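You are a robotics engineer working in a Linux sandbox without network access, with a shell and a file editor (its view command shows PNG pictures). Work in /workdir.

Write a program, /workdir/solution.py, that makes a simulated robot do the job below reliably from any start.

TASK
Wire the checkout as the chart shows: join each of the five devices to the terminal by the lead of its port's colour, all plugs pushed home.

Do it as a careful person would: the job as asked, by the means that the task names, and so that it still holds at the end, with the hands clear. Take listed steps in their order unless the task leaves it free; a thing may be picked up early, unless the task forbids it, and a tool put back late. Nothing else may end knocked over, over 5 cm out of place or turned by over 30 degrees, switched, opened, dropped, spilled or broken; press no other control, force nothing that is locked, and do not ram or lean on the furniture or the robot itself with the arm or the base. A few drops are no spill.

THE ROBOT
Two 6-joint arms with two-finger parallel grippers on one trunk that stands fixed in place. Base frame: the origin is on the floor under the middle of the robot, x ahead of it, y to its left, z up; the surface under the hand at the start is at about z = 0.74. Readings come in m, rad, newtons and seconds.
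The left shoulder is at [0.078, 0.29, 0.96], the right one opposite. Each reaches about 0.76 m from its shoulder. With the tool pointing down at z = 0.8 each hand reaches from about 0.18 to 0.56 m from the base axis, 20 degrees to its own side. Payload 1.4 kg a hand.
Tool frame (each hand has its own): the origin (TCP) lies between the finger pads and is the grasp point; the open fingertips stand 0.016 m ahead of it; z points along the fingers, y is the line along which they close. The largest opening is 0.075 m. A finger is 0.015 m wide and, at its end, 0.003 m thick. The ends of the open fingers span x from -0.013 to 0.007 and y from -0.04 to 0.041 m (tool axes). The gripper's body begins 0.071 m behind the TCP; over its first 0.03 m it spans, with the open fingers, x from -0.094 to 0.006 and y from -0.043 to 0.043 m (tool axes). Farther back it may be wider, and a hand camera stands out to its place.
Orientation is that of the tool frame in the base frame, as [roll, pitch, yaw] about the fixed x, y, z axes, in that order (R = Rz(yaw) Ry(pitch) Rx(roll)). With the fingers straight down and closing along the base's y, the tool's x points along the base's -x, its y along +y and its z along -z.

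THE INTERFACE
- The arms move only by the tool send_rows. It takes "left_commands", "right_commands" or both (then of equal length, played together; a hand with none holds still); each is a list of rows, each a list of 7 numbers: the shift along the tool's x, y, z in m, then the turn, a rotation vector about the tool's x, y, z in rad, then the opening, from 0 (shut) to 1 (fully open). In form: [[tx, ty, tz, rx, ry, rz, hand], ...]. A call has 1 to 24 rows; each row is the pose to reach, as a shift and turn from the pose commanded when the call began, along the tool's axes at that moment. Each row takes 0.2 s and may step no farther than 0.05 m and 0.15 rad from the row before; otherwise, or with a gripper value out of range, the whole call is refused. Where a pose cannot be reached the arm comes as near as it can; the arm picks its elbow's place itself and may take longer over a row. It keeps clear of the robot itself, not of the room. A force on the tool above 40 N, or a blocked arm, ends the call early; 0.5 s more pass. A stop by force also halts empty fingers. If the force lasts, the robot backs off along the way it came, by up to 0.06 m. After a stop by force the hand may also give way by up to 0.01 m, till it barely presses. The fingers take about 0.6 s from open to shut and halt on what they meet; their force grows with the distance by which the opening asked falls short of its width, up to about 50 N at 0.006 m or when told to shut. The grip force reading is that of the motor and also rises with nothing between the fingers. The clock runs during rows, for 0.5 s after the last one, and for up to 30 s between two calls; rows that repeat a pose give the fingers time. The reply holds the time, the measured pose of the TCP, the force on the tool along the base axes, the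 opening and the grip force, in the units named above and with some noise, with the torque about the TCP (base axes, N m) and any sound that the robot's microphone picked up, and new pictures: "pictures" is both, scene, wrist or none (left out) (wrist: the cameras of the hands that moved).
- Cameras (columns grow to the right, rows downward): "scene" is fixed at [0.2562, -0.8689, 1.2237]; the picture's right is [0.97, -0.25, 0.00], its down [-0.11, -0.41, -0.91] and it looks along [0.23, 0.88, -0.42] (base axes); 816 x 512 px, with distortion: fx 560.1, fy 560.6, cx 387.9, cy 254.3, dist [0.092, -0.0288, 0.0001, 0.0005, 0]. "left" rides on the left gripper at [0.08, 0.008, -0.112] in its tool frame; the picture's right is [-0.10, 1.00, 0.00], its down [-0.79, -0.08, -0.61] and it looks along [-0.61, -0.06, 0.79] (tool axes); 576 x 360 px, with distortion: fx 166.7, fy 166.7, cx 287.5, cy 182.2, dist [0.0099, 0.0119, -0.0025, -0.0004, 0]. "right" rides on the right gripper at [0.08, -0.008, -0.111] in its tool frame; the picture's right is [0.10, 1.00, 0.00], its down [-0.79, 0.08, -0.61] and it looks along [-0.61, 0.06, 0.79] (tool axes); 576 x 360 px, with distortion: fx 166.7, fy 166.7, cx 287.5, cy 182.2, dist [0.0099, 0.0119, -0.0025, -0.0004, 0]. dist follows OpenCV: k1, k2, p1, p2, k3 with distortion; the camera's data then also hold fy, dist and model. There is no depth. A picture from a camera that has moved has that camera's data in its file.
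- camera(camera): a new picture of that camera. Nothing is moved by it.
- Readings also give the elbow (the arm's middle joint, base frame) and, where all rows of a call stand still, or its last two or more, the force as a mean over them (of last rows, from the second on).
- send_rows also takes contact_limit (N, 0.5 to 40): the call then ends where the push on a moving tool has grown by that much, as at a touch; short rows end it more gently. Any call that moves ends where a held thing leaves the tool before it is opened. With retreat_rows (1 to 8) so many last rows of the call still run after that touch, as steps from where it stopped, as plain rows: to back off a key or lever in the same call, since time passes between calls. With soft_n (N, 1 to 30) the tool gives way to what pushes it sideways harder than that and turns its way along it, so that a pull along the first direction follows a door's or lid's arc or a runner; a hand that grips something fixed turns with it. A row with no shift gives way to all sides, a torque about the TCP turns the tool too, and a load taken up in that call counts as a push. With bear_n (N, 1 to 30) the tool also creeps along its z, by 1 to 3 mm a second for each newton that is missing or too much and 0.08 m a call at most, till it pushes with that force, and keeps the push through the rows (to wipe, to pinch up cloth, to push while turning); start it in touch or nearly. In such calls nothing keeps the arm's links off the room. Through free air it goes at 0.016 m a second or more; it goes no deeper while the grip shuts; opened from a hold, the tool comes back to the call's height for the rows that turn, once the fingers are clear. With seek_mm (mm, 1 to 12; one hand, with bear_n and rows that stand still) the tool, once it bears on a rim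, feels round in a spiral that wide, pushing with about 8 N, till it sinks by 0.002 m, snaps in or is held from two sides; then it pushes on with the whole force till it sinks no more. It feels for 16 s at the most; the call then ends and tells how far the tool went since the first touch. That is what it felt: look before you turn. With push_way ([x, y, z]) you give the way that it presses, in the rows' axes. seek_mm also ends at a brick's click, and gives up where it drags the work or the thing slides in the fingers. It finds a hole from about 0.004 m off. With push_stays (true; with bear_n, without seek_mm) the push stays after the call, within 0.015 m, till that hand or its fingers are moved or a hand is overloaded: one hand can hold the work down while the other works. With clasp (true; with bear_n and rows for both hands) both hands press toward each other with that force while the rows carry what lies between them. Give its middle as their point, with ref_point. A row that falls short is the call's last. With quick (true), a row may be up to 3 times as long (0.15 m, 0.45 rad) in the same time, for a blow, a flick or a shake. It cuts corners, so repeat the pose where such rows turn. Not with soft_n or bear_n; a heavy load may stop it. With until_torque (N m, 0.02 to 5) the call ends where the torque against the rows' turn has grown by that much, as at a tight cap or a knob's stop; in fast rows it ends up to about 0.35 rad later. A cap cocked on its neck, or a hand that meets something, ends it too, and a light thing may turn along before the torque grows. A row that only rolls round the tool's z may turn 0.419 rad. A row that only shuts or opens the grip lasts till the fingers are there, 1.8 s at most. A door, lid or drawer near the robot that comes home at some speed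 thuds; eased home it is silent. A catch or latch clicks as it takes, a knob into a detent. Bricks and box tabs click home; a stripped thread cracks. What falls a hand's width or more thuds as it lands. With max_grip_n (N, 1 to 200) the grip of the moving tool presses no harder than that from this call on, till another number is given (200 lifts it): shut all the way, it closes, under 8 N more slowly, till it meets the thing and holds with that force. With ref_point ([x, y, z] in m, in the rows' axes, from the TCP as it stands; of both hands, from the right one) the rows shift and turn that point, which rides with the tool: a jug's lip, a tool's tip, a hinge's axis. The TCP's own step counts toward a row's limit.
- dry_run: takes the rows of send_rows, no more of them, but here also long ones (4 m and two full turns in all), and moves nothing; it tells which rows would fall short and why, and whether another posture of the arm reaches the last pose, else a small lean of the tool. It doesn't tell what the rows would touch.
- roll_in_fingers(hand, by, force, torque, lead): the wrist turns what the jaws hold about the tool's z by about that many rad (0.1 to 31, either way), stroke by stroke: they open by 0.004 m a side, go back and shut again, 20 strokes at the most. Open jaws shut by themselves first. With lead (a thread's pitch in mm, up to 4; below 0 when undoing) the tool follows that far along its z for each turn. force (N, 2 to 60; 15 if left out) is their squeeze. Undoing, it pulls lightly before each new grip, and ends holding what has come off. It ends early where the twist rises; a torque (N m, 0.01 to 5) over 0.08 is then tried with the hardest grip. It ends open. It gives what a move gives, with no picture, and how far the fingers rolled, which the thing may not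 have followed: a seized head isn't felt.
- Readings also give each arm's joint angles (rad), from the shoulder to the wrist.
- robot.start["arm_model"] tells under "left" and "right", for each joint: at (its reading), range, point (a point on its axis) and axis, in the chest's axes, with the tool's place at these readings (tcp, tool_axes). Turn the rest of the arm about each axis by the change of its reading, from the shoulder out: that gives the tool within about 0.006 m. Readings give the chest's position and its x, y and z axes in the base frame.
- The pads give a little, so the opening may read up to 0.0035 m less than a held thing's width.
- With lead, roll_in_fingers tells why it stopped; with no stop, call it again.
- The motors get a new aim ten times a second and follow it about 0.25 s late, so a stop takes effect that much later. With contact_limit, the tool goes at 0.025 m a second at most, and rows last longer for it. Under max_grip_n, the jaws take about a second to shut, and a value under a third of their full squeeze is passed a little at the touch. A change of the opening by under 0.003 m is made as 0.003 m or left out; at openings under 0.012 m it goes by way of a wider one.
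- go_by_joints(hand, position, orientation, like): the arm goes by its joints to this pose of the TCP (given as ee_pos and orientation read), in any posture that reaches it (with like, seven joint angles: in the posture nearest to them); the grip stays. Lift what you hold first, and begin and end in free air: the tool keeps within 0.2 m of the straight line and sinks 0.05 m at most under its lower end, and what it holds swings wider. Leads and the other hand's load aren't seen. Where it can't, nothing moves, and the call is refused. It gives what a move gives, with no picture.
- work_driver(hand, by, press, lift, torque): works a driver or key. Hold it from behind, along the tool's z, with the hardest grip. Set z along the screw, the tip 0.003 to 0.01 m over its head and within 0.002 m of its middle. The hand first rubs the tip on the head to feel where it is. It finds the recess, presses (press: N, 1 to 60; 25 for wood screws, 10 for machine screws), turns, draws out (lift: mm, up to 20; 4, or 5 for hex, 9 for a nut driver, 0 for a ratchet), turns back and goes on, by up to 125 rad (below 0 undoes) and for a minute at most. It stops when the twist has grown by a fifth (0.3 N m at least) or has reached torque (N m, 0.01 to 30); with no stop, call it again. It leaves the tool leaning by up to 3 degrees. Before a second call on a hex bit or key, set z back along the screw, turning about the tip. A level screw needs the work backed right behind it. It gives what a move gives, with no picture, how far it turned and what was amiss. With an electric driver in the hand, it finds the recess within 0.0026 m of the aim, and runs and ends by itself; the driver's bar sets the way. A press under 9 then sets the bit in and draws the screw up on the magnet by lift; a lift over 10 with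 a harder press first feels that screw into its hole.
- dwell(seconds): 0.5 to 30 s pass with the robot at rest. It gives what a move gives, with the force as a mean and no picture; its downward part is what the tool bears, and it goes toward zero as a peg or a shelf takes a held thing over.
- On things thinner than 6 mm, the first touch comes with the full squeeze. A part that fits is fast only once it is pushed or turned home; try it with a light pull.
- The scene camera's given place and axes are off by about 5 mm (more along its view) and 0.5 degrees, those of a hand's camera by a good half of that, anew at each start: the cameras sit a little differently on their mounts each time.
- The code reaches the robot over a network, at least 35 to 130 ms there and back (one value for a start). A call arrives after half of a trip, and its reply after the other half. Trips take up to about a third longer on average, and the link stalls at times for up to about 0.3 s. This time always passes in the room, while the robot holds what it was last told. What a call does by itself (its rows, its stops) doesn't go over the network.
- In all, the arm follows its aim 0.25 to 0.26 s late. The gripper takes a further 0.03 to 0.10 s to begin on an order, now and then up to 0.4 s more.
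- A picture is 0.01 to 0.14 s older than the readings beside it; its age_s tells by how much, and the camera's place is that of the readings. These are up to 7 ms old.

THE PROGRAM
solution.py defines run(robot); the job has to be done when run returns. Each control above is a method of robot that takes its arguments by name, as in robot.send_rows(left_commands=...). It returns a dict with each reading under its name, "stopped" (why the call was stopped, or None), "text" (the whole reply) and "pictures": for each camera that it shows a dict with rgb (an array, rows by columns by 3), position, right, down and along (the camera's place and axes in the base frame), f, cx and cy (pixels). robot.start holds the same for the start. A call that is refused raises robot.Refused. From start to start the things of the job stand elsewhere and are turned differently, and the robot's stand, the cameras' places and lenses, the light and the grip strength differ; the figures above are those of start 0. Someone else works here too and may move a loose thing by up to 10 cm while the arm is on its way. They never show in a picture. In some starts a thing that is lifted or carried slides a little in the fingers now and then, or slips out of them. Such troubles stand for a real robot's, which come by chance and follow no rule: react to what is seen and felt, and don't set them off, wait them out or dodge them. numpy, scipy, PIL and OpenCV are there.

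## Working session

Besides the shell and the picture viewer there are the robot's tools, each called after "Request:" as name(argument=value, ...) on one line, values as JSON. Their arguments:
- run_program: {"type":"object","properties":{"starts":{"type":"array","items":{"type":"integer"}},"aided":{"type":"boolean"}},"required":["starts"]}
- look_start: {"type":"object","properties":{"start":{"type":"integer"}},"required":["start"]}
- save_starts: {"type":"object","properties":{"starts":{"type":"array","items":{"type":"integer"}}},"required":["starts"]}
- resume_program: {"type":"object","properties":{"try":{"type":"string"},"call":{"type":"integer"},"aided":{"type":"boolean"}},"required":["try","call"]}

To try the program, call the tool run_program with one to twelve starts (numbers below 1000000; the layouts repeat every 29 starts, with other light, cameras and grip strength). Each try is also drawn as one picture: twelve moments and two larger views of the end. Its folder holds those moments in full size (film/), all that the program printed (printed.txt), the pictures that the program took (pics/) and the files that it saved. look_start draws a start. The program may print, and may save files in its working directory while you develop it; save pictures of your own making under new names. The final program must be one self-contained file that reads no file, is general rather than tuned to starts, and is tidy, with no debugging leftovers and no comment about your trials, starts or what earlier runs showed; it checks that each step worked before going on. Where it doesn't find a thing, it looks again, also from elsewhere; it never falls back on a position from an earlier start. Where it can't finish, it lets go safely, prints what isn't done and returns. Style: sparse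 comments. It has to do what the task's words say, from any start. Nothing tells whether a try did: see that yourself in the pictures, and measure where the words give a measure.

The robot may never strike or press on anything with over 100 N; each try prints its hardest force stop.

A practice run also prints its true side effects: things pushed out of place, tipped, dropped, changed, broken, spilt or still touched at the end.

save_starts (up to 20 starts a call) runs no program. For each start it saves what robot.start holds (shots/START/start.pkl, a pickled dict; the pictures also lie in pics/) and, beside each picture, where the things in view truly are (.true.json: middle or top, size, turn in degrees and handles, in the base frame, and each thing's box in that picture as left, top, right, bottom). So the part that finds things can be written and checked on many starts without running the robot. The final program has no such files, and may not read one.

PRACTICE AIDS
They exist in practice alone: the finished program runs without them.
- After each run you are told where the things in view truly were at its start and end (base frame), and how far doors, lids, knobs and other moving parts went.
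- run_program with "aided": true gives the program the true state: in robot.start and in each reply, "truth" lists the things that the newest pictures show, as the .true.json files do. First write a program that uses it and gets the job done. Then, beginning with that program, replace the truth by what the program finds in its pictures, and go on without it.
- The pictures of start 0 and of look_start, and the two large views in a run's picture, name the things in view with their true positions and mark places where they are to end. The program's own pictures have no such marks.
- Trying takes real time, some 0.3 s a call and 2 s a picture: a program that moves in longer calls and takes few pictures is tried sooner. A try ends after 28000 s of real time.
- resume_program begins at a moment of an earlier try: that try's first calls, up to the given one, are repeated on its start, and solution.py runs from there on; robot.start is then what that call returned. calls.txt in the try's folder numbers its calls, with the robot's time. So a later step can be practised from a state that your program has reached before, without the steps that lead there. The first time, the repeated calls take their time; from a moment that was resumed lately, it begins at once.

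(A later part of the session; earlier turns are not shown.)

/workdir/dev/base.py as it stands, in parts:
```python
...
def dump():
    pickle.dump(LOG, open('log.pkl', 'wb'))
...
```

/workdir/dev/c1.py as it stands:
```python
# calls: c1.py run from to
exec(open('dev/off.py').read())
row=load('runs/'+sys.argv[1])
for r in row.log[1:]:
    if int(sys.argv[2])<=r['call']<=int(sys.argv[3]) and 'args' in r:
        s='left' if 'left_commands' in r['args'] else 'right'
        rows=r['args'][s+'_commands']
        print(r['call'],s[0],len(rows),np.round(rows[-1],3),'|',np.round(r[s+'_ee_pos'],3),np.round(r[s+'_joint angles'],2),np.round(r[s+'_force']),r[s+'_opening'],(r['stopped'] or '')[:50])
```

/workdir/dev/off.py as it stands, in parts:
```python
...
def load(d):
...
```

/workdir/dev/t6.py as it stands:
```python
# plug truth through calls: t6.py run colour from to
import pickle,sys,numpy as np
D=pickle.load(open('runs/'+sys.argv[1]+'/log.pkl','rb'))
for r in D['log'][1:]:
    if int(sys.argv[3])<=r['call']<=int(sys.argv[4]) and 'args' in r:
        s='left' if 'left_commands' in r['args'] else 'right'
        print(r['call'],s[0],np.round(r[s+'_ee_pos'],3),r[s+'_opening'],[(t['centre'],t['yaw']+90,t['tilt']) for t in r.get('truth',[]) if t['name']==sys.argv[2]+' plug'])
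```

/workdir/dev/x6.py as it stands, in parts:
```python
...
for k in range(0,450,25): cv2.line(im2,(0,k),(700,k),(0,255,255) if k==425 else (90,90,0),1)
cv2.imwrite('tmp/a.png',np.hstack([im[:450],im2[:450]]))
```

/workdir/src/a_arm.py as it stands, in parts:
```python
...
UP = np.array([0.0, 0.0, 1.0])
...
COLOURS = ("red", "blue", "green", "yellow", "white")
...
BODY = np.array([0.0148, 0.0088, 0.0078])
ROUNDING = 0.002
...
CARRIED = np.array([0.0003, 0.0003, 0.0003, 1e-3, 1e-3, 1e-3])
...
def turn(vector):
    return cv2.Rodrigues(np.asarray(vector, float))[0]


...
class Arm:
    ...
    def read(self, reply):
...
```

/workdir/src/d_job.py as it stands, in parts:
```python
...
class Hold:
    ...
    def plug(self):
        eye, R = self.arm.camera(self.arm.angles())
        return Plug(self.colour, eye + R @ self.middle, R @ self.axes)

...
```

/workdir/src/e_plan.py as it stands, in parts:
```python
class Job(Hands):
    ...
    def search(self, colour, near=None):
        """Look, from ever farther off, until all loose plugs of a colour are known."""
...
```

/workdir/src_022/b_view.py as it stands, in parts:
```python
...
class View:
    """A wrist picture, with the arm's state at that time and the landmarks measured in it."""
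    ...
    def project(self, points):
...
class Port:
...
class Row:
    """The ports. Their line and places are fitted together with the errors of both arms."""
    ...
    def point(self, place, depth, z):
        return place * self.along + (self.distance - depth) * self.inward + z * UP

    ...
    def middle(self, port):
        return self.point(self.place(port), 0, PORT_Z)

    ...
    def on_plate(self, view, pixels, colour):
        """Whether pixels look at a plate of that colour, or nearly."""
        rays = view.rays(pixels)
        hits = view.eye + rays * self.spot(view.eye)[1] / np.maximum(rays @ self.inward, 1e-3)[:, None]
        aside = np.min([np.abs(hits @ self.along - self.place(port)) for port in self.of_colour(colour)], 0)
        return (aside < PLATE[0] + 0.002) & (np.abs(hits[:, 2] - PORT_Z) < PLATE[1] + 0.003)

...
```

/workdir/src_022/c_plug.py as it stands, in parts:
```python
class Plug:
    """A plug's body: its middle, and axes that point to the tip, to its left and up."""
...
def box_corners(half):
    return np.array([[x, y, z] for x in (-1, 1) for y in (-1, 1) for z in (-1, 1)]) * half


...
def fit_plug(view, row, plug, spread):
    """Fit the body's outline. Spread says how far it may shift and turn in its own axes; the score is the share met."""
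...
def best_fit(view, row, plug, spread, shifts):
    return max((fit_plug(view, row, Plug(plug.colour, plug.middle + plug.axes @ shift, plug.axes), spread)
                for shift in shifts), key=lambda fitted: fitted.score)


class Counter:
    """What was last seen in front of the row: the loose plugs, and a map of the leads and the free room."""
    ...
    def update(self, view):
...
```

```bash
cd /workdir; cat > dev/i5.py <<'E'
import pickle,glob,sys,numpy as np
PIN = {"red": 10, "blue": 14, "green": 10, "yellow": 10, "white": 15}
n=ok=0; first=[0,0]; snapF=[]
for d in sorted(glob.glob('runs/'+sys.argv[1])):
    D=pickle.load(open(d+'/log.pkl','rb')); seq=[]; last=None; att=0; yaw,dist,_=D['row']
    for e in D['ev']:
        call,tag,col,place,side,off,mid,axes,t,f,snap=e
        if tag=='lean': seq.append(e)
        if tag=='end' and seq:
            att=att+1 if last and last[1]==col and call-last[0]<22 else 0; last=(call,col)
            good=seq[-1][-1]; n+=1; ok+=good
            if att==0: first[0]+=1; first[1]+=good
            if good: snapF.append((col[0],seq[-1][-2][0]))
            if (not good or len(sys.argv)>2) and t:
                face=0.474 if t['centre'][0]<0.47 else 0.524
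                print(d[5:].replace('start',''),call,col[0],side[0],round(place*1000),'a%d'%att,' '.join('%d:%.0f/%.0f'%(s[-2][0],s[5][0]*1000,(s[8]['centre'][0]-face+0.015)*1000+PIN[col]-2*(col in('blue','white'))) for s in seq[1:]),'| yz %.1f %.1f'%tuple(seq[-1][5][1:]*1000),'pitch est %.1f true %d'%(np.degrees(seq[-1][7][2,0]),seq[-1][8]['tilt']-90),'OK'*good)
            seq=[]
from collections import Counter
print(n,ok,first,sorted(Counter(snapF).items()))
E
python3 dev/i5.py '02[2-4]_*' | cut -c1-330
```

```text
022_1 552 g r -35 a0 12:4/1 22:3/1 26:3/1 30:-3/-5 | yz -6.3 -1.7 pitch est -2.7 true -2 
022_1 603 g r -35 a0 12:11/10 22:11/10 26:8/10 30:8/10 | yz -0.4 0.5 pitch est -0.8 true 0 
022_1 625 g r -35 a0 12:5/4 22:5/4 26:1/1 | yz -3.0 0.4 pitch est -0.8 true 0 
022_10 323 r l 240 a0 12:8/1 22:8/1 26:-4/-10 | yz 2.2 -1.2 pitch est -2.7 true -2 
022_10 414 y r 98 a0 12:8/4 22:9/4 26:11/6 30:13/8 | yz -0.8 0.0 pitch est -1.5 true -6 
022_2 169 b l 86 a0 12:10/8 22:11/8 26:11/9 30:10/8 | yz 1.0 -1.2 pitch est -0.3 true 0 
022_3 447 g r -146 a0 12:8/1 22:8/1 26:8/1 30:-2/-8 | yz -3.6 -0.9 pitch est -2.8 true -2 
022_3 498 g r -37 a0 12:6/4 22:6/4 26:1/-0 | yz -2.2 1.5 pitch est -1.7 true 0 
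022_3 517 g r -37 a1 12:7/4 22:7/4 26:2/1 | yz -2.4 0.4 pitch est -0.7 true 1 
022_3 536 g r -37 a2 12:4/1 22:4/1 26:-0/-1 | yz -7.4 -5.4 pitch est -1.0 true 0 
022_3 552 g r -37 a3 12:6/4 22:6/4 26:2/-0 | yz -1.8 0.5 pitch est -0.8 true 0 
022_3 568 g r -37 a4 12:6/4 22:6/4 26:2/1 | yz -1.9 1.5 pitch est -0.9 true 0 
022_3 587 g r -37 a5 12:4/1 22:4/1 26:-2/-3 | yz -8.4 -7.1 pitch est -1.2 true 0 
022_3 603 g r -37 a6 12:6/4 22:7/4 26:3/1 | yz -2.5 0.3 pitch est -0.4 true 0 
022_3 620 g r -37 a7 12:6/4 22:6/4 26:2/1 | yz -2.2 0.9 pitch est -0.9 true -1 
022_5 327 w r -72 a0 12:6/1 22:6/1 | yz 0.6 2.1 pitch est 0.3 true 1 
022_5 341 w r -72 a1 12:7/1 22:7/2 | yz -2.3 0.9 pitch est 0.5 true 2 
022_5 617 g r -36 a0 12:7/1 22:7/1 26:2/-3 | yz -12.5 -3.3 pitch est -2.0 true 0 
022_5 632 g r -36 a1 12:7/1 22:7/1 26:1/-4 | yz -7.8 -1.9 pitch est -1.5 true 0 
022_5 647 g r -36 a2 12:8/1 22:8/1 26:-0/-6 | yz -7.5 -1.4 pitch est -2.0 true 0 
022_5 661 g r -36 a3 12:8/1 22:8/1 26:0/-5 | yz -9.5 -3.4 pitch est -1.7 true 0 
022_5 676 g r -36 a4 12:8/1 22:8/1 26:0/-5 | yz -5.7 -1.9 pitch est -1.6 true 0 
022_5 690 g r -36 a5 12:7/1 22:7/1 26:-1/-6 | yz -10.4 -3.2 pitch est -2.0 true 0 
022_5 705 g r -36 a6 12:8/1 22:8/1 26:1/-4 | yz -8.7 1.2 pitch est -1.1 true 0 
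022_5 721 g r -36 a7 12:8/1 22:8/1 26:2/-3 | yz -8.0 -1.9 pitch est -1.5 true 0 
022_5 814 g r -145 a0 12:8/4 22:10/6 26:9/7 30:9/7 | yz 0.3 0.3 pitch est 0.7 true 2 
022_6 559 g r -142 a0 12:9/1 22:9/1 26:-3/-10 | yz -4.1 -2.6 pitch est -3.6 true -3 
022_6 574 g r -142 a1 12:9/1 22:10/1 26:-4/-12 | yz -4.0 -1.3 pitch est -2.7 true -3 
022_6 586 g r -142 a2 12:10/1 22:0/-7 | yz -3.5 -0.8 pitch est -1.8 true -2 
022_6 602 g r -142 a3 12:10/1 22:10/1 26:-2/-10 | yz -5.3 -1.5 pitch est -2.2 true -2 
022_6 616 g r -142 a4 12:10/1 22:10/1 26:-4/-12 | yz -4.7 -0.9 pitch est -2.8 true -3 
022_6 628 g r -142 a5 12:10/1 22:-0/-8 | yz -3.8 -1.6 pitch est -2.0 true -2 
022_6 669 g r -33 a0 12:8/4 22:8/4 26:4/1 30:-4/-7 | yz -14.5 -2.5 pitch est -2.7 true -2 
022_6 686 g r -33 a1 12:6/1 22:6/1 26:-3/-5 | yz -9.1 -6.2 pitch est -1.6 true -1 
022_6 705 g r -33 a2 12:8/4 22:8/4 26:4/-0 30:-5/-8 | yz -12.5 -1.7 pitch est -2.7 true -3 
022_6 722 g r -33 a3 12:8/4 22:8/4 26:3/-0 30:-5/-8 | yz -14.5 -4.8 pitch est -2.3 true -2 
022_6 736 g r -33 a4 12:8/4 22:8/4 26:2/-2 | yz -3.9 -1.3 pitch est -1.2 true -2 
022_6 753 g r -33 a5 12:8/4 22:8/4 26:4/1 30:-4/-6 | yz -11.9 -1.1 pitch est -2.4 true -3 
022_6 771 g r -33 a6 12:9/4 22:9/4 26:3/-0 | yz -4.7 -0.3 pitch est -0.9 true -2 
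022_6 785 g r -33 a7 12:5/1 22:5/1 26:-3/-6 | yz -9.3 -7.6 pitch est -2.1 true -3 
024_10 326 r l 241 a0 12:8/1 22:8/1 24:-2/-8 | yz 1.6 -0.8 pitch est -3.4 true -3 
024_10 341 r l 241 a1 12:8/1 22:8/1 | yz 0.0 1.7 pitch est -3.2 true -3 
024_10 358 r l 241 a2 12:8/1 22:8/1 | yz 0.2 4.2 pitch est -1.1 true -1 
024_10 496 y l -128 a0 12:9/1 22:9/1 24:8/1 | yz 1.1 4.2 pitch est -1.0 true 1 
024_11 365 r l 171 a0 12:7/1 22:6/1 | yz -0.4 1.9 pitch est -1.4 true -1 
024_11 629 w l 28 a0 12:2/15 22:3/15 | yz 0.4 1.0 pitch est -0.3 true 0 
024_11 766 w r 27 a0 12:10/4 22:12/6 24:13/7 27:13/7 | yz -0.3 1.1 pitch est -0.8 true -9 
024_11 782 w r 27 a1 12:11/5 22:12/7 24:12/7 | yz -1.1 0.7 pitch est -3.3 true -11 
024_11 800 w r 27 a2 12:9/3 22:12/6 24:13/7 27:13/7 | yz -0.5 1.0 pitch est -1.3 true -10 
024_11 817 w r 27 a3 12:11/5 22:12/6 24:12/6 | yz -0.2 0.7 pitch est -3.3 true -12 
024_11 925 w l 27 a0 12:3/2 22:3/2 | yz 0.8 -1.7 pitch est -1.7 true -7 
024_11 941 w l 27 a1 12:2/2 22:2/2 | yz 1.7 -1.4 pitch est -4.1 true -9 
024_11 958 w l 27 a2 12:1/2 22:1/2 | yz 1.5 -0.2 pitch est -1.6 true -7 
024_11 974 w l 27 a3 12:1/2 22:1/2 | yz 0.7 -4.6 pitch est -4.0 true -9 
024_11 1040 w r -207 a0 12:1/2 22:10/11 24:11/11 | yz 0.6 2.7 pitch est -0.6 true -4 
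024_11 1057 w r -207 a1 12:2/2 22:2/2 | yz -0.6 -2.4 pitch est -3.6 true -7 
024_11 1075 w r -207 a2 12:5/5 22:8/9 24:9/9 | yz 0.4 3.4 pitch est -1.0 true -5 
024_11 1093 w r -207 a3 12:2/2 22:2/2 | yz -1.1 -4.5 pitch est -3.8 true -8 
024_11 1156 w r -207 a0 12:5/5 22:8/9 24:8/9 | yz 0.4 2.0 pitch est -1.1 true -6 
024_11 1174 w r -207 a1 12:4/5 22:6/6 24:6/7 | yz 0.9 2.1 pitch est -3.3 true -8 
024_11 1192 w r -207 a2 12:5/6 22:8/9 24:8/9 | yz 0.1 2.0 pitch est -0.8 true -6 
024_11 1209 w r -207 a3 12:1/2 22:1/2 | yz -1.0 -3.8 pitch est -4.3 true -10 
024_11 1269 w r -207 a0 12:5/5 22:9/9 24:9/9 | yz 0.0 1.1 pitch est -1.7 true -5 
024_11 1288 w r -207 a1 12:5/5 22:7/8 24:8/8 | yz 0.3 1.6 pitch est -4.0 true -8 
024_11 1309 w r -207 a2 12:5/5 22:8/9 24:9/9 | yz 0.2 1.4 pitch est -1.4 true -6 
024_11 1327 w r -207 a3 12:2/2 22:2/2 | yz -1.2 -3.6 pitch est -4.2 true -8 
024_13 678 w r -305 a0 12:3/13 22:5/15 24:5/15 | yz -1.5 1.8 pitch est 0.2 true -2 
024_13 920 g r -145 a0 12:10/8 22:11/10 24:11/10 | yz -2.7 0.5 pitch est -0.1 true 1 
024_6 539 g r -141 a0 12:2/1 22:3/1 | yz -1.4 -1.7 pitch est -1.6 true -2 
024_6 561 g r -141 a0 12:4/4 22:6/6 24:7/6 | yz -0.4 1.0 pitch est -3.5 true -4 
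024_8 434 y r -1 a0 12:3/1 22:3/1 | yz -2.8 -5.5 pitch est -1.5 true -1 
024_8 488 y r -226 a0 12:7/1 22:7/1 | yz -0.3 2.1 pitch est -1.4 true -1 
024_9 165 w r -304 a0 12:6/5 22:12/11 24:12/11 | yz 0.1 1.7 pitch est -1.2 true -3 
024_9 185 w r -304 a1 12:6/5 22:10/9 24:9/9 | yz -0.2 1.6 pitch est -3.6 true -6 
024_9 202 w r -304 a2 12:6/5 22:10/9 24:9/9 | yz 0.5 2.5 pitch est -1.2 true -5 
024_9 218 w r -304 a3 12:3/2 22:-6/-6 | yz -0.1 -7.3 pitch est -6.3 true -10 
024_9 320 w r -304 a0 12:7/1 22:7/1 | yz -0.5 3.5 pitch est -1.7 true -2 
024_9 338 w r -304 a1 12:6/6 22:10/10 24:9/10 | yz 0.3 1.0 pitch est -3.9 true -4 
024_9 709 y r -225 a0 12:6/1 22:6/1 | yz 1.3 5.0 pitch est -1.7 true -2 
024_9 728 y r -225 a1 12:4/3 22:6/5 24:6/6 | yz 0.3 1.4 pitch est -3.7 true -4 
024_9 872 g r -145 a0 12:-1/1 22:-1/1 | yz -0.4 -1.1 pitch est -1.7 true -2 
024_9 1077 g r -145 a0 12:9/4 22:10/5 24:11/7 | yz -0.0 -0.1 pitch est -1.5 true -3 
024_9 1094 g r -146 a1 12:7/2 22:10/5 24:10/5 27:10/5 | yz 0.1 0.3 pitch est -4.0 true -6 
024_9 1108 g r -146 a2 12:6/1 22:6/1 | yz -0.4 5.7 pitch est -1.2 true -3 
024_9 1125 g r -146 a3 12:8/3 22:10/5 24:11/5 | yz 0.3 0.5 pitch est -3.4 true -6 
229 144 [162, 129] [(('b', 22), 24), (('b', 24), 3), (('b', 26), 2), (('b', 30), 1), (('g', 12), 1), (('g', 22), 21), (('g', 24), 1), (('g', 30), 1), (('r', 22), 26), (('r', 24), 2), (('r', 26), 2), (('w', 22), 24), (('w', 24), 5), (('w', 26), 3), (('y', 22), 20), (('y', 24), 4), (('y', 26), 3), (('y', 27), 1)]
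```

```bash
cd /workdir; cat > dev/g1.py <<'E'
# dataset of held-plug views with truth
exec(open('dev/off.py').read())
import re,os
out=[]
for d in sorted(glob.glob('runs/02[2-4]_*')):
    if d.endswith(('start7','start24')): continue
    f=d+'/notes.txt' if os.path.exists(d+'/notes.txt') else d+'/printed.txt'
    calls=[(int(l.split()[0]),l.split()[1]) for l in open(f) if re.match(r'\d+ (check|hold|low) ',l)]
    row=load(d); by={r.get('call'):r for r in row.log[1:]}
    for c,tag in calls:
        v=row.by.get(c)
        if v is None: continue
        T=[t for t in by[c].get('truth',[]) if 'plug' in t['name']]
        if not T: continue
        aim=v.tcp+0.016*v.tool[:,2]-(0.03*UP if tag=='low' else 0)
        t=min(T,key=lambda t:np.linalg.norm(t['centre']-aim))
        if np.linalg.norm(t['centre']-aim)>0.025: continue
        v.rgb=np.clip(v.rgb*0.7+.5,0,255).astype(np.uint8)
        out.append(dict(run=d,call=c,tag=tag,t=t,view={k:x for k,x in v.__dict__.items() if k not in('arm','marks','reply')},side=v.arm.side,marks=len(v.marks),row=(row.yaw,row.distance,row.places,[p.colour for p in row.ports])))
pickle.dump(out,open('tmp/held.pkl','wb')); print(len(out),out[0]['t'])
E
python3 dev/g1.py; cat > dev/g0.py <<'E'
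exec(open('dev/off.py').read())
class A: pass
def held(tag):
    for e in pickle.load(open('tmp/held.pkl','rb')):
        if e['tag']!=tag: continue
        v=View.__new__(View); v.__dict__.update(e['view']); v.arm=A(); v.arm.side=e['side']; v.rgb=v.rgb.astype(np.float32)/0.7
        row=Row([]); row.yaw,row.distance,row.places=e['row'][:3]; row.ports=[Port(c) for c in e['row'][3]]
        t=e['t']; yaw=np.radians(t['yaw']+90)
        yield e,v,row,Plug(t['name'].split()[0],np.array(t['centre']),turn(yaw*UP)@turn([0,-np.radians(t['tilt']-90),0]))
def crop(v,c,K=8,w=22,im=None):
    M=np.array([[K,0,K*(w-c[0])],[0,K,K*(w-c[1])]])
    return cv2.warpAffine(np.clip(v.rgb[...,::-1]*1.2,0,255).astype(np.uint8) if im is None else im,M,(2*w*K,2*w*K),flags=cv2.INTER_CUBIC),M
E
cat > dev/g2.py <<'E'
exec(open('dev/g0.py').read())
ims=[]; L=list(held('check'))
for col in COLOURS:
    S=[x for x in L if x[3].colour==col]; S.sort(key=lambda x:x[0]['t']['tilt']); r=[]
    for e,v,row,p in (S[0],S[len(S)//2],S[-1]):
        o,M=crop(v,v.project(p.middle),6,21); o=o[::-1,::-1].copy(); cv2.putText(o,'%d'%(e['t']['tilt']-90),(3,15),0,0.6,(0,255,255)); r.append(o)
    ims.append(np.vstack(r))
cv2.imwrite('tmp/a.png',np.hstack(ims))
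E
python3 dev/g2.py
```

```text
698 {'name': 'red plug', 'centre': [0.441, 0.029, 0.748], 'size': [0.018, 0.016, 0.05], 'yaw': -111.0, 'tilt': 90, 'foot_top_z': [0.74, 0.756]}
```

View /workdir/tmp/a.png

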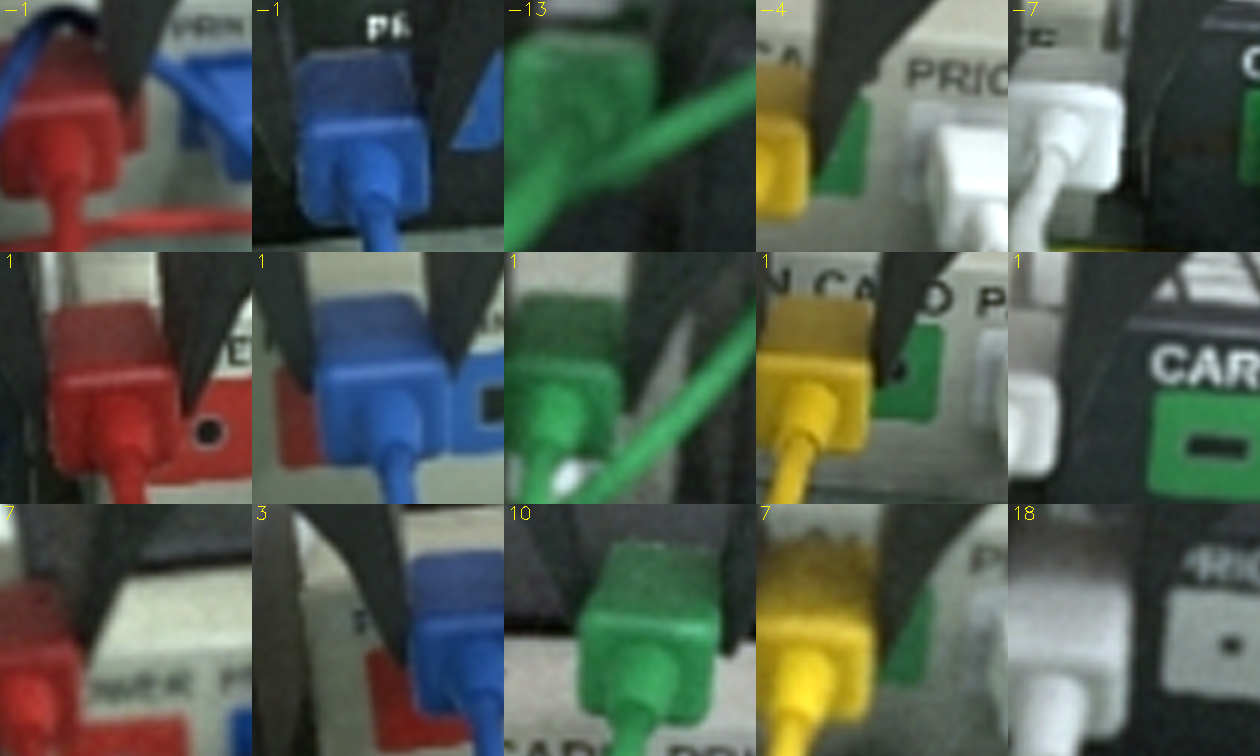

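```bash
cd /workdir; cat >> dev/g0.py <<'E'
def trueplug(row,p):
    mid=np.mean(row.places); y0=min((0,0.05,0.1),key=lambda y:abs(y-0.0283-mid))-0.0283
    face=0.524 if row.distance>0.5 else 0.474
    return Plug(p.colour,row.point(p.middle[1]-y0+mid,face-p.middle[0],p.middle[2]),turn(row.yaw*UP)@p.axes)
def err(f,p): return np.r_[(f.middle-p.middle)@p.axes*1000,np.degrees(np.arcsin(f.axes[2,0])-np.arcsin(p.axes[2,0])),f.score]
def stats(E):
    for col in COLOURS:
        X=np.array([x for c,x in E if c==col]); m=np.median(X,0)
        print('%6s'%col,len(X),'med',m.round(2),'mad',(1.48*np.median(abs(X-m),0)).round(2),'p90',np.percentile(abs(X-m),90,axis=0).round(1))
E
cat > dev/g3.py <<'E'
exec(open('dev/g0.py').read())
L=[(e,v,row,trueplug(row,p)) for e,v,row,p in held('check')]
stats([(p.colour,err(best_fit(v,row,p,np.array([0.02,0.003,0.01,0.02,0.2,0.02]),[(0,0,0),(0,0,0.002),(0,0,-0.002)]),p)) for e,v,row,p in L])
E
python3 dev/g3.py
```

```text
   red 29 med [ 1.45  0.42  0.32 -1.2   0.85] mad [3.04 0.31 1.6  2.14 0.07] p90 [6.9 0.6 2.9 3.5 0.1]
  blue 25 med [-0.78  0.8   0.29 -1.28  0.79] mad [1.93 0.5  1.18 1.78 0.09] p90 [4.5 0.9 2.  2.5 0.1]
 green 36 med [ 1.49  0.72  0.07 -0.05  0.78] mad [4.35 0.51 1.83 3.74 0.07] p90 [9.3 0.9 3.7 6.1 0.1]
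yellow 34 med [ 1.3   0.65  0.   -0.25  0.76] mad [4.13 0.57 1.64 2.56 0.06] p90 [9.2 1.1 3.4 7.5 0.1]
 white 41 med [-2.82  0.62  1.28 -1.23  0.73] mad [3.36 0.47 1.84 1.94 0.1 ] p90 [5.3 0.8 3.1 7.2 0.2]
```

```bash
cd /workdir; cat > dev/g4.py <<'E'
exec(open('dev/g0.py').read())
MODE=sys.argv[1]; W=float(sys.argv[2]); ROUNDING=float(sys.argv[3])
def outline_misses(view, row, plug, strength, reach):
    corners = plug.middle + box_corners(BODY - ROUNDING) @ plug.axes.T
    pixels = view.project(corners)
    hull = cv2.convexHull(pixels.astype(np.float32), returnPoints=False)[:, 0]
    points, normals = [], []
    for a, b in zip(hull, np.roll(hull, -1)):
        edge = pixels[b] - pixels[a]
        count = int(np.linalg.norm(edge) / 1.0)
        for share in (np.arange(count) + 0.5) / max(count, 1):
            points.append(corners[a] + share * (corners[b] - corners[a]))
            normals.append(np.array([edge[1], -edge[0]]) / np.linalg.norm(edge))
    points, normals = np.array(points), np.array(normals)
    slope = (view.project(points[:, None] + 1e-5 * np.eye(3)) - view.project(points)[:, None]) / 1e-5
    slope = np.einsum("nij,nj->ni", slope, normals)
    steps = np.arange(-reach - 1.5, reach + 1.6, 0.25)
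    offsets = ROUNDING * np.linalg.norm(slope, axis=1)[:, None] + steps
    at = (view.project(points)[:, None] + offsets[..., None] * normals[:, None]).astype(np.float32)
    prof=cv2.remap(view.smooth, at[..., 0], at[..., 1], cv2.INTER_CUBIC)
    k=len(steps)//2; n=int(W*4)
    inner=prof[:,max(k-n-4,0):k-n+1].mean(1); outer=prof[:,k+n:k+n+5].mean(1)
    way=inner-outer; size=np.linalg.norm(way,axis=1)
    if MODE=='chroma' and plug.colour!='white': way=way-0.8*way.mean(1,keepdims=True)
    if MODE=='perp' and plug.colour!='white':
        # a direction blind to the plug's own shading where it can be
        u=inner/np.linalg.norm(inner,axis=1,keepdims=True); way=way-0.8*u*(way*u).sum(1,keepdims=True)
    way/=np.linalg.norm(way,axis=1,keepdims=True)+1e-6
    fall = -ndimage.gaussian_filter1d(np.einsum('nij,nj->ni',prof,way), 2.5, order=1)
    top = fall[:, 6:-6].argmax(1) + 6
    before, height, after = (fall[np.arange(len(top)), top + k] for k in (-1, 0, 1))
    miss = steps[top] + 0.125 * (before - after) / np.minimum(before - 2 * height + after, -1e-6)
    clear = ~row.on_plate(view, at[:, len(steps) // 2], plug.colour)
    sharp = np.clip(height / max(np.percentile(height, 40), 1e-3), 0, 1) * (height >= np.maximum(before, after))
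    return points[clear], slope[clear], miss[clear], (sharp * (sharp > 0.3))[clear]
L=[(e,v,row,trueplug(row,p)) for e,v,row,p in held('check')]
for e,v,row,p in L: v.smooth=cv2.GaussianBlur(v.rgb,(0,0),0.5)
stats([(p.colour,err(best_fit(v,row,p,np.array([0.02,0.003,0.01,0.02,0.2,0.02]),[(0,0,0),(0,0,0.002),(0,0,-0.002)]),p)) for e,v,row,p in L])
E
for a in "rgb 2 0.002" "chroma 2 0.002" "perp 2 0.002"; do echo $a; python3 dev/g4.py $a; done
```

```text
rgb 2 0.002
   red 29 med [-1.32  0.58  1.3  -1.    0.85] mad [2.93 0.46 1.25 1.29 0.08] p90 [3.5 0.6 1.4 3.1 0.1]
  blue 25 med [-2.26  0.9   0.98 -0.25  0.81] mad [3.38 0.54 1.32 2.66 0.05] p90 [5.2 0.7 2.6 7.5 0.1]
 green 36 med [0.32 0.91 0.76 0.39 0.86] mad [3.16 0.52 1.45 2.87 0.05] p90 [5.  0.8 3.  5.2 0.1]
yellow 34 med [ 0.64  0.78  0.73 -1.05  0.88] mad [1.96 0.48 1.14 2.5  0.04] p90 [6.1 0.7 2.1 5.3 0.1]
 white 41 med [-3.26  0.71  1.17 -1.36  0.82] mad [3.06 0.49 1.89 1.61 0.07] p90 [4.7 0.7 2.2 2.9 0.1]
chroma 2 0.002
   red 29 med [ 0.3   0.4   0.67 -0.84  0.9 ] mad [1.42 0.33 0.75 1.21 0.04] p90 [3.5 0.5 1.7 2.4 0.1]
  blue 25 med [-0.72  0.72  0.46 -0.65  0.89] mad [2.18 0.4  0.91 1.77 0.03] p90 [4.8 0.9 2.6 3.7 0.1]
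 green 36 med [0.92 0.85 0.92 0.66 0.9 ] mad [2.95 0.42 1.58 3.15 0.05] p90 [4.4 0.7 2.7 5.1 0.1]
yellow 34 med [ 1.53  0.8   0.24 -1.05  0.91] mad [1.78 0.49 0.8  1.5  0.04] p90 [3.4 0.7 2.  2.2 0.1]
 white 41 med [-3.26  0.71  1.17 -1.36  0.82] mad [3.06 0.49 1.89 1.61 0.07] p90 [4.7 0.7 2.2 2.9 0.1]
perp 2 0.002
   red 29 med [ 1.42  0.37  0.34 -0.94  0.91] mad [1.69 0.4  0.83 1.54 0.05] p90 [3.2 0.6 1.4 3.6 0.1]
  blue 25 med [-0.67  0.69  0.06 -0.5   0.88] mad [2.56 0.37 1.15 2.72 0.04] p90 [ 4.7  0.8  2.  10.9  0.1]
 green 36 med [0.94 0.86 0.59 0.52 0.88] mad [2.97 0.48 1.58 2.55 0.05] p90 [4.7 0.8 2.7 6.8 0.1]
yellow 34 med [1.89 0.78 0.38 0.01 0.89] mad [2.07 0.51 1.32 1.37 0.04] p90 [3.8 0.8 1.8 2.3 0.1]
 white 41 med [-3.26  0.71  1.17 -1.36  0.82] mad [3.06 0.49 1.89 1.61 0.07] p90 [4.7 0.7 2.2 2.9 0.1]
```

```bash
cd /workdir; cat > dev/g5.py <<'E'
sys_argv=['x','chroma','2','0.002']
import sys,re,os; sys.argv=sys_argv
exec(open('dev/g4.py').read().rsplit('stats(',1)[0])
out=[]
for e,v,row,p in L:
    f=e['run']+'/notes.txt' if os.path.exists(e['run']+'/notes.txt') else e['run']+'/printed.txt'
    l=[l for l in open(f) if l.startswith('%d check'%e['call'])][0]
    off=np.array(re.search(r'from tcp \[(.*?)\]',l)[1].split(),float)/1000; pitch=np.radians(float(l.split()[-1]))
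    a=v.tool[:,1]; axes=turn(np.arctan2(-a[0],a[1])*UP)@turn([0,-pitch,0])
    pr=Plug(p.colour,v.tcp+axes@off,axes)
    same=fit_plug(v,row,pr,CARRIED*2)
    fr=best_fit(v,row,same,np.array([0.02,0.003,0.01,0.02,0.2,0.02]),[(0,0,0),(0,0,0.002),(0,0,-0.002)])
    mid=fit_plug(v,row,same,np.array([0.003,0.001,0.0015,0.005,0.04,0.005]))
    out.append((e['run'][5:],e['call'],p.colour,[np.r_[err(x,p),(x.tip-p.tip)[2]*1000] for x in (same,fr,mid)]))
pickle.dump(out,open('tmp/g5.pkl','wb'))
X=np.array([o[3] for o in out])
for i,n in enumerate(('prior','free','mid')):
    print(n,'med',np.median(X[:,i],0).round(2),'p50/80/95 |pitch|',np.percentile(abs(X[:,i,3]),[50,80,95]).round(1),'|tipz|',np.percentile(abs(X[:,i,5]),[50,80,95]).round(1),'bad',((abs(X[:,i,3])>3)|(abs(X[:,i,5])>2)).sum(),len(X))
for o in out:
    a,b,c=o[3]
    if abs(a[3])>3 or abs(a[5])>2 or abs(c[3])>3 or abs(c[5])>2: print(o[0].replace('start',''),o[1],o[2][0],' | '.join('%.0f %.1f %.1f s%.2f'%(x[0],x[3],x[5],x[4]) for x in (a,b,c)))
E
python3 dev/g5.py
```

```text
prior med [ 0.68  0.77  0.22 -0.28  0.84  0.19] p50/80/95 |pitch| [0.4 1.  3.6] |tipz| [0.7 1.3 2.3] bad 13 165
free med [-0.47  0.77  0.8  -0.88  0.88  0.35] p50/80/95 |pitch| [1.4 2.6 5.4] |tipz| [0.6 1.6 3.9] bad 37 165
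mid med [ 0.22  0.78  0.44 -0.49  0.86  0.19] p50/80/95 |pitch| [0.9 1.6 3.5] |tipz| [0.6 1.4 3.2] bad 20 165
022_1 86 b -2 -0.1 1.8 s0.85 | -5 -0.7 2.7 s0.91 | -3 0.1 2.1 s0.89
022_10 393 y 4 4.9 1.0 s0.70 | 2 -0.7 -0.9 s0.94 | 5 1.1 -1.1 s0.92
022_10 470 y -15 -2.9 -4.6 s0.38 | -17 1.8 -2.6 s0.56 | -16 -0.5 -3.7 s0.44
022_10 571 g 0 -2.6 1.0 s0.89 | -3 -4.5 1.3 s0.92 | -1 -3.1 1.2 s0.91
022_3 86 b -2 0.2 1.8 s0.82 | -8 -1.7 3.2 s0.88 | -3 0.5 2.4 s0.86
022_3 305 r 1 0.0 1.4 s0.54 | -0 12.8 9.5 s0.70 | 0 2.6 3.3 s0.56
022_3 428 g 6 -0.4 -0.7 s0.61 | -2 2.8 3.8 s0.82 | 0 3.4 3.4 s0.82
022_5 600 g 5 -2.0 -2.4 s0.86 | 2 7.2 4.2 s0.90 | 4 -1.8 -1.9 s0.86
022_6 542 g 7 -0.4 -2.5 s0.78 | 1 9.1 5.5 s0.83 | 3 0.8 -0.3 s0.81
022_6 816 g -21 -3.7 -8.0 s0.41 | -19 1.1 -9.5 s0.53 | -19 -8.2 -9.4 s0.40
022_6 851 g -1 -5.8 -11.6 s0.47 | -11 -2.8 -10.7 s0.58 | 2 -9.9 -13.7 s0.55
022_8 119 b -3 -0.3 1.8 s0.80 | -5 11.3 6.5 s0.88 | -4 0.9 2.9 s0.80
022_8 792 g 2 -0.6 0.0 s0.75 | 0 3.4 3.5 s0.81 | 1 2.5 2.5 s0.76
024_11 747 w 4 7.1 1.2 s0.63 | 1 -2.0 -0.8 s0.79 | 7 1.2 -1.5 s0.80
024_11 1137 w -3 4.8 2.4 s0.80 | -0 1.4 0.2 s0.94 | -1 1.3 0.4 s0.94
024_11 1249 w -2 3.9 2.5 s0.77 | -0 1.2 0.8 s0.92 | -1 1.1 1.0 s0.90
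024_12 90 b -1 0.3 1.4 s0.79 | 1 4.6 2.2 s0.90 | -1 2.7 2.3 s0.85
024_13 412 y 2 -6.6 -2.6 s0.71 | 1 -2.0 -0.1 s0.81 | 1 -3.5 -0.7 s0.79
024_13 535 g 1 0.0 2.1 s0.70 | -1 4.8 4.2 s0.85 | -1 3.8 3.9 s0.83
024_13 784 w 7 -18.0 -16.8 s0.30 | -7 -34.5 -19.9 s0.82 | -3 -18.8 -11.6 s0.66
024_8 118 b -2 0.2 1.6 s0.74 | -6 0.2 3.4 s0.80 | -4 1.1 2.8 s0.75
024_9 400 b 1 -0.5 0.3 s0.70 | -5 0.1 2.9 s0.78 | -3 1.2 2.3 s0.78
024_9 855 g 5 -0.2 1.4 s0.77 | 1 5.5 3.9 s0.97 | 1 4.3 3.7 s0.93
024_9 911 g 1 -0.0 0.2 s0.72 | 3 -6.5 -2.1 s0.73 | 4 -3.9 -1.6 s0.74
024_9 1029 g 8 13.2 2.1 s0.48 | -4 -0.3 2.4 s0.75 | 9 11.1 1.1 s0.51
024_9 1059 g 5 1.8 0.8 s0.54 | -0 -1.0 0.6 s0.75 | 4 6.0 4.4 s0.66
```

```bash
cd /workdir; sed -i 's/for s in seq\[1:\])/for s in seq[0:])/' dev/i5.py; python3 dev/i5.py '024_*' all | grep OK | awk 'NF>16 || NR%6==0' | cut -c1-130
```

```text
024_10 164 b l 343 a0 6:8/4 12:12/9 22:15/10 24:18/14 | yz 0.0 0.4 pitch est -0.2 true -1 OK
024_10 203 b l 134 a0 6:6/2 12:9/5 22:17/14 | yz 0.0 -0.6 pitch est 0.6 true 1 OK
024_10 244 w r -208 a0 6:5/5 12:6/6 22:10/11 24:15/15 | yz 1.6 1.2 pitch est -0.3 true 0 OK
024_10 285 w r 26 a0 6:6/6 12:10/10 22:15/15 | yz 0.3 1.2 pitch est -0.2 true -1 OK
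024_10 374 r l 241 a3 6:8/2 12:8/2 22:16/10 | yz 1.0 -1.6 pitch est -1.9 true -1 OK
024_10 414 r l 169 a0 6:8/1 12:8/1 22:12/6 24:16/10 | yz -0.1 -1.9 pitch est 0.1 true 1 OK
024_10 456 y r 98 a0 6:5/3 12:7/5 22:11/10 | yz -0.3 0.8 pitch est -1.0 true -1 OK
024_10 515 y l -128 a1 6:4/3 12:5/4 22:10/10 | yz 1.1 0.4 pitch est -2.6 true -1 OK
024_10 556 g l -48 a0 6:6/3 12:8/5 22:12/10 | yz 1.3 0.1 pitch est -0.0 true 0 OK
024_10 595 g r 61 a0 6:4/3 12:6/5 22:11/10 | yz 0.2 0.6 pitch est -1.0 true -1 OK
024_11 137 w r -205 a0 6:5/5 12:6/6 22:15/15 | yz 1.9 1.4 pitch est 0.7 true 0 OK
024_11 181 w r 28 a0 6:5/6 12:9/10 22:15/15 | yz -0.2 1.1 pitch est -0.3 true 0 OK
024_11 247 b l 345 a0 6:5/4 12:5/5 22:14/14 | yz 0.7 1.2 pitch est 0.5 true 0 OK
024_11 286 b l 136 a0 6:6/5 12:10/8 22:15/14 | yz -0.4 0.7 pitch est 0.1 true 0 OK
024_11 328 r l 243 a0 6:5/2 12:8/5 22:13/10 | yz 0.7 -0.7 pitch est -0.4 true 0 OK
024_11 382 r l 171 a1 6:3/2 12:5/4 22:7/6 24:11/10 | yz 0.3 0.5 pitch est -2.6 true -2 OK
024_11 427 y r 99 a0 6:5/3 12:7/5 22:12/10 | yz 0.7 -0.1 pitch est -0.3 true 0 OK
024_11 509 y r -126 a0 6:5/3 12:5/4 22:10/8 24:12/10 | yz 0.3 0.2 pitch est -0.7 true -1 OK
024_11 551 g l -46 a0 6:4/3 12:6/5 22:11/10 | yz 0.5 0.6 pitch est -0.5 true 0 OK
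024_11 594 g r 63 a0 6:5/3 12:8/5 22:12/10 | yz 0.4 0.3 pitch est -0.4 true -1 OK
024_12 110 b l 246 a0 6:5/5 12:8/8 22:10/10 24:14/14 | yz -0.2 1.3 pitch est 0.0 true 0 OK
024_12 150 b l 37 a0 6:4/4 12:8/8 22:14/14 | yz 0.5 0.3 pitch est -0.1 true 0 OK
024_12 190 w r -303 a0 6:6/5 12:10/9 22:12/11 24:16/15 | yz -0.5 1.0 pitch est 0.1 true 0 OK
024_12 229 w r -71 a0 6:6/5 12:9/10 22:16/15 | yz -0.0 0.9 pitch est 0.0 true 0 OK
024_12 295 y r 1 a0 6:6/3 12:7/4 22:13/10 | yz -0.3 -0.1 pitch est -0.2 true 0 OK
024_12 333 y r -224 a0 6:5/3 12:6/4 22:12/10 | yz 0.8 0.3 pitch est -0.3 true 1 OK
024_12 373 r l 144 a0 6:5/3 12:7/5 22:12/10 | yz -0.0 0.2 pitch est 0.1 true 0 OK
024_12 412 r l 73 a0 6:5/3 12:6/4 22:12/10 | yz -0.2 0.3 pitch est -0.2 true 0 OK
024_12 506 g r -144 a0 6:6/1 12:8/3 22:15/10 | yz 0.6 -0.9 pitch est 0.1 true 0 OK
024_12 548 g r -35 a0 6:6/2 12:9/5 22:13/10 | yz -0.1 -0.8 pitch est -0.6 true 0 OK
024_13 117 b l 243 a0 6:3/5 12:6/8 22:12/14 | yz -0.1 1.1 pitch est -0.1 true 0 OK
024_13 156 b l 34 a0 6:5/5 12:9/9 22:14/14 | yz -0.6 0.5 pitch est -0.4 true 0 OK
024_13 262 w r -73 a0 6:5/5 12:9/9 22:16/15 | yz 0.4 1.5 pitch est -0.3 true -1 OK
024_13 304 w r -305 a0 6:5/5 12:7/6 22:16/15 | yz -0.5 0.9 pitch est 0.2 true 0 OK
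024_13 342 r l 141 a0 6:1/2 12:4/5 22:9/10 | yz -0.7 0.8 pitch est -0.1 true 0 OK
024_13 385 r l 70 a0 6:2/3 12:3/3 22:9/10 | yz -0.3 1.3 pitch est -0.2 true 0 OK
024_13 435 y r -1 a0 6:5/2 12:7/4 22:8/6 24:11/8 27:12/9 | yz 0.2 -2.7 pitch est -1.0 true 5 OK
024_13 472 y r -225 a0 6:6/2 12:8/4 22:13/10 | yz 0.7 0.1 pitch est 0.1 true 0 OK
024_13 554 g r -145 a0 6:4/3 12:5/3 22:8/7 24:11/10 | yz -0.0 0.3 pitch est -0.5 true -1 OK
024_13 622 g r -36 a0 6:6/3 12:7/5 22:12/10 | yz 0.7 -0.2 pitch est -0.1 true 1 OK
024_13 848 w r -72 a0 6:4/5 12:8/9 22:14/15 | yz -0.5 0.5 pitch est 0.1 true 0 OK
024_13 886 w r -305 a0 6:7/4 12:11/9 22:13/11 24:18/15 | yz -0.5 0.3 pitch est -0.2 true 1 OK
024_14 163 w r -301 a0 6:3/5 12:4/5 22:9/11 24:13/15 | yz -0.1 1.1 pitch est 0.3 true 0 OK
024_14 203 w r -68 a0 6:4/5 12:8/9 22:10/11 24:14/15 | yz -0.4 1.1 pitch est -0.6 true -1 OK
024_14 268 b l 249 a0 6:4/5 12:8/9 22:10/10 24:14/14 | yz -0.8 0.8 pitch est -1.0 true -1 OK
024_14 313 b l 39 a0 6:5/5 12:8/8 22:14/14 | yz -0.1 1.0 pitch est -0.3 true 0 OK
024_14 348 r l 146 a0 6:3/3 12:5/5 22:10/10 | yz -1.4 0.6 pitch est -0.1 true 0 OK
024_14 387 r l 75 a0 6:1/2 12:2/3 22:9/10 | yz -0.4 1.3 pitch est -0.0 true 0 OK
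024_14 428 y r 3 a0 6:3/3 12:4/4 22:9/10 | yz 0.6 0.6 pitch est -0.6 true -1 OK
024_14 468 y r -221 a0 6:6/2 12:6/3 22:13/10 | yz 0.1 0.1 pitch est 0.3 true 0 OK
024_14 534 g r -142 a0 6:3/3 12:4/4 22:10/10 | yz -0.3 0.9 pitch est 0.0 true 0 OK
024_14 574 g r -33 a0 6:4/3 12:5/5 22:11/10 | yz -0.1 0.8 pitch est -0.2 true 0 OK
024_6 133 b l 249 a0 6:3/3 12:8/8 22:14/14 | yz -0.4 1.0 pitch est 0.3 true 0 OK
024_6 171 b l 39 a0 6:4/5 12:8/8 22:13/14 | yz 0.4 1.4 pitch est 0.0 true 0 OK
024_6 237 w r -302 a0 6:7/5 12:12/9 22:18/15 | yz -0.7 1.0 pitch est -0.1 true 0 OK
024_6 276 w r -68 a0 6:6/5 12:10/10 22:15/15 | yz -0.4 0.7 pitch est -0.2 true -1 OK
024_6 316 r l 146 a0 6:4/2 12:5/4 22:12/10 | yz -0.2 0.5 pitch est 0.3 true 0 OK
024_6 355 r l 75 a0 6:4/3 12:4/4 22:11/10 | yz 0.2 1.0 pitch est -0.0 true 0 OK
024_6 396 y r 3 a0 6:4/3 12:6/5 22:11/10 | yz -0.6 0.8 pitch est -0.5 true -1 OK
024_6 471 y r -221 a0 6:5/3 12:6/5 22:8/6 24:11/10 | yz 0.4 0.9 pitch est -0.3 true 0 OK
024_6 580 g r -141 a1 6:4/3 12:4/3 22:10/10 | yz 0.0 1.6 pitch est -0.1 true -1 OK
024_6 621 g r -32 a0 6:5/2 12:7/5 22:12/10 | yz -0.4 0.1 pitch est -0.3 true 0 OK
024_7 101 w l -117 a0 6:5/-20 12:10/-17 22:15/-13 | yz -0.0 1.2 pitch est -0.3 true -1 OK
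024_8 135 b l 246 a0 6:3/5 12:6/8 22:12/14 | yz -0.3 1.7 pitch est 0.2 true 0 OK
024_8 176 b l 36 a0 6:5/7 12:7/9 22:13/14 | yz 0.1 1.5 pitch est -0.2 true 0 OK
024_8 270 w r -305 a0 6:7/5 12:10/9 22:17/15 | yz 0.1 0.3 pitch est -0.1 true 0 OK
024_8 309 w r -73 a0 6:6/5 12:10/9 22:16/15 | yz 0.1 0.5 pitch est -0.1 true 1 OK
024_8 350 r l 142 a0 6:3/3 12:5/5 22:10/10 | yz -0.8 0.3 pitch est -0.2 true 0 OK
024_8 391 r l 71 a0 6:3/3 12:6/5 22:11/10 | yz 0.2 0.2 pitch est -0.2 true 0 OK
024_8 452 y r -1 a1 6:3/3 12:5/4 22:10/10 | yz -0.1 0.8 pitch est -2.5 true -2 OK
024_8 505 y r -226 a1 6:3/2 12:5/4 22:5/4 24:10/10 | yz -0.2 1.3 pitch est -2.4 true -2 OK
024_9 126 w r -72 a0 6:7/5 12:12/10 22:18/15 | yz 0.9 1.0 pitch est 0.4 true 0 OK
024_9 354 w r -304 a2 6:4/4 12:7/6 22:15/15 | yz 0.8 1.7 pitch est 0.4 true -1 OK
024_9 416 b l 244 a0 6:9/5 12:13/9 22:18/14 | yz 1.0 -0.5 pitch est -0.7 true 0 OK
024_9 457 b l 36 a0 6:9/8 12:11/10 22:16/14 | yz 1.1 0.4 pitch est -0.8 true -1 OK
024_9 559 r l 142 a0 6:6/4 12:8/6 22:13/10 | yz 1.3 -0.5 pitch est -0.8 true -1 OK
024_9 603 r l 71 a0 6:6/3 12:9/6 22:14/10 | yz 0.6 -1.1 pitch est -1.1 true 0 OK
024_9 645 y r -1 a0 6:5/3 12:7/4 22:12/10 | yz 0.7 0.6 pitch est -0.4 true 0 OK
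024_9 746 y r -225 a2 6:3/2 12:4/3 22:7/6 24:10/10 | yz -0.1 1.9 pitch est -0.0 true -1 OK
024_9 888 g r -145 a1 6:3/3 12:5/4 22:10/10 | yz 0.6 2.0 pitch est -2.2 true -3 OK
```

```bash
cd /workdir; python3 dev/t6.py 024_start9 green 893 926 | awk 'NR%3==0' | cut -c1-150; python3 dev/c1.py 024_start9 1147 1154 | cut -c1-150; python3 dev/t6.py 024_start9 green 1147 1154 | tail -2;  python3 - <<'E'
exec(open('dev/off.py').read())
row=load('runs/024_start9'); print([c for c in row.by if 885<c<945 or c>1135])
ims=[]
for c in (893,926,1142,1147):
    v=row.by[min(row.by,key=lambda k:abs(k-c))]; im,f=top(v,row,-0.35,0.1,0.24,cell=0.00075); cv2.putText(im,str(v.call),(5,15),0,0.5,(0,255,255)); ims.append(im)
cv2.imwrite('tmp/a.png',np.vstack([np.hstack(ims[:2]),np.hstack(ims[2:])]))
E
```

```text
895 r [ 0.456 -0.251  0.838] 0.0319 [([0.509, -0.145, 0.775], 0.0, 88), ([0.459, -0.254, 0.748], -26.0, 90)]
898 r [ 0.452 -0.252  0.792] 0.0319 [([0.509, -0.145, 0.775], 0.0, 88), ([0.459, -0.254, 0.748], -26.0, 90)]
901 r [ 0.454 -0.251  0.769] 0.0319 [([0.509, -0.145, 0.775], 0.0, 88), ([0.459, -0.254, 0.748], -26.0, 90)]
904 r [ 0.456 -0.249  0.762] 0.0316 [([0.509, -0.145, 0.775], 0.0, 88), ([0.46, -0.256, 0.748], -27.0, 90)]
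907 r [ 0.458 -0.249  0.762] 0.0168 [([0.509, -0.145, 0.775], 0.0, 88), ([0.463, -0.251, 0.749], -26.0, 90)]
910 r [ 0.46  -0.089  0.815] 0.0168 [([0.509, -0.144, 0.774], -3.0, 90), ([0.465, -0.091, 0.8], -4.0, 89)]
913 r [ 0.46  -0.073  0.811] 0.0168 [([0.508, -0.143, 0.774], -5.0, 90), ([0.465, -0.076, 0.795], -3.0, 91)]
916 r [ 0.404 -0.085  0.798] 0.0168 [([0.508, -0.143, 0.774], -6.0, 90), ([0.412, -0.087, 0.783], -4.0, 96)]
919 r [ 0.409 -0.094  0.82 ] 0.0267 [([0.508, -0.143, 0.774], -5.0, 90), ([0.404, -0.131, 0.752], -52.0, 98)]
922 r [ 0.454 -0.196  0.892] 0.0 [([0.508, -0.143, 0.774], -5.0, 90), ([0.404, -0.131, 0.752], -52.0, 98)]
925 r [ 0.496 -0.277  0.885] 0.0 [([0.508, -0.143, 0.774], -5.0, 90), ([0.404, -0.131, 0.752], -52.0, 98)]
1147 r 1 [0.    0.    0.    0.    0.    0.    0.427] | [ 0.438 -0.065  0.793] [ 0.52  0.56  0.    1.96  0.05  1.43 -0.22] [ 0. -1.  2.] 0.0319 
1148 r 1 [0.009 0.    0.01  0.003 0.008 0.013 0.427] | [ 0.438 -0.065  0.781] [ 0.52  0.59  0.    1.97  0.01  1.44 -0.21] [-2. -2.  3.] 0.0319 
1149 r 1 [ 0.006 -0.     0.007  0.004  0.008  0.004  0.427] | [ 0.44  -0.064  0.774] [ 0.52  0.61  0.    1.97 -0.02  1.44 -0.2 ] [ 0. -1.  3.] 0.0319 
1150 r 1 [0.007 0.    0.005 0.001 0.015 0.002 0.427] | [ 0.441 -0.064  0.77 ] [ 0.53  0.63  0.    1.97 -0.04  1.44 -0.2 ] [-2. -1.  4.] 0.0319 
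1151 r 3 [-0.021 -0.006 -0.005  0.019 -0.048 -0.012  0.36 ] | [ 0.442 -0.064  0.771] [ 0.53  0.63  0.    1.97 -0.04  1.44 -0.2 ] [-4. -2.  1.] 0.027 
1152 r 4 [-0.017 -0.    -0.025  0.    -0.    -0.     0.36 ] | [ 0.44  -0.065  0.792] [ 0.52  0.57  0.    1.95  0.06  1.44 -0.2 ] [ 1. -1. -3.] 0.027 
1153 r 2 [-0.028 -0.001 -0.04   0.003 -0.017 -0.002  0.36 ] | [ 0.442 -0.065  0.842] [ 0.52  0.46  0.    1.9   0.2   1.44 -0.2 ] [ 0. -1. -4.] 0.027 
1154 r 10 [ 0.056 -0.031 -0.086  0.251  0.587  0.754  0.   ] | [ 0.393 -0.148  0.89 ] [0.39 0.55 0.   1.47 1.11 1.6  0.4 ] [-6. -2. -1.] 0.0 
1153 r [ 0.442 -0.065  0.842] 0.027 [([0.444, -0.061, 0.748], 47.0, 90), ([0.376, -0.172, 0.748], 0.0, 89)]
1154 r [ 0.393 -0.148  0.89 ] 0.0 [([0.444, -0.061, 0.748], 47.0, 90), ([0.376, -0.172, 0.748], 0.0, 89)]
[893, 896, 898, 907, 911, 922, 924, 926, 928, 930, 932, 934, 937, 939, 941, 944, 1142, 1145, 1147, 1155, 1158, 1160]
```

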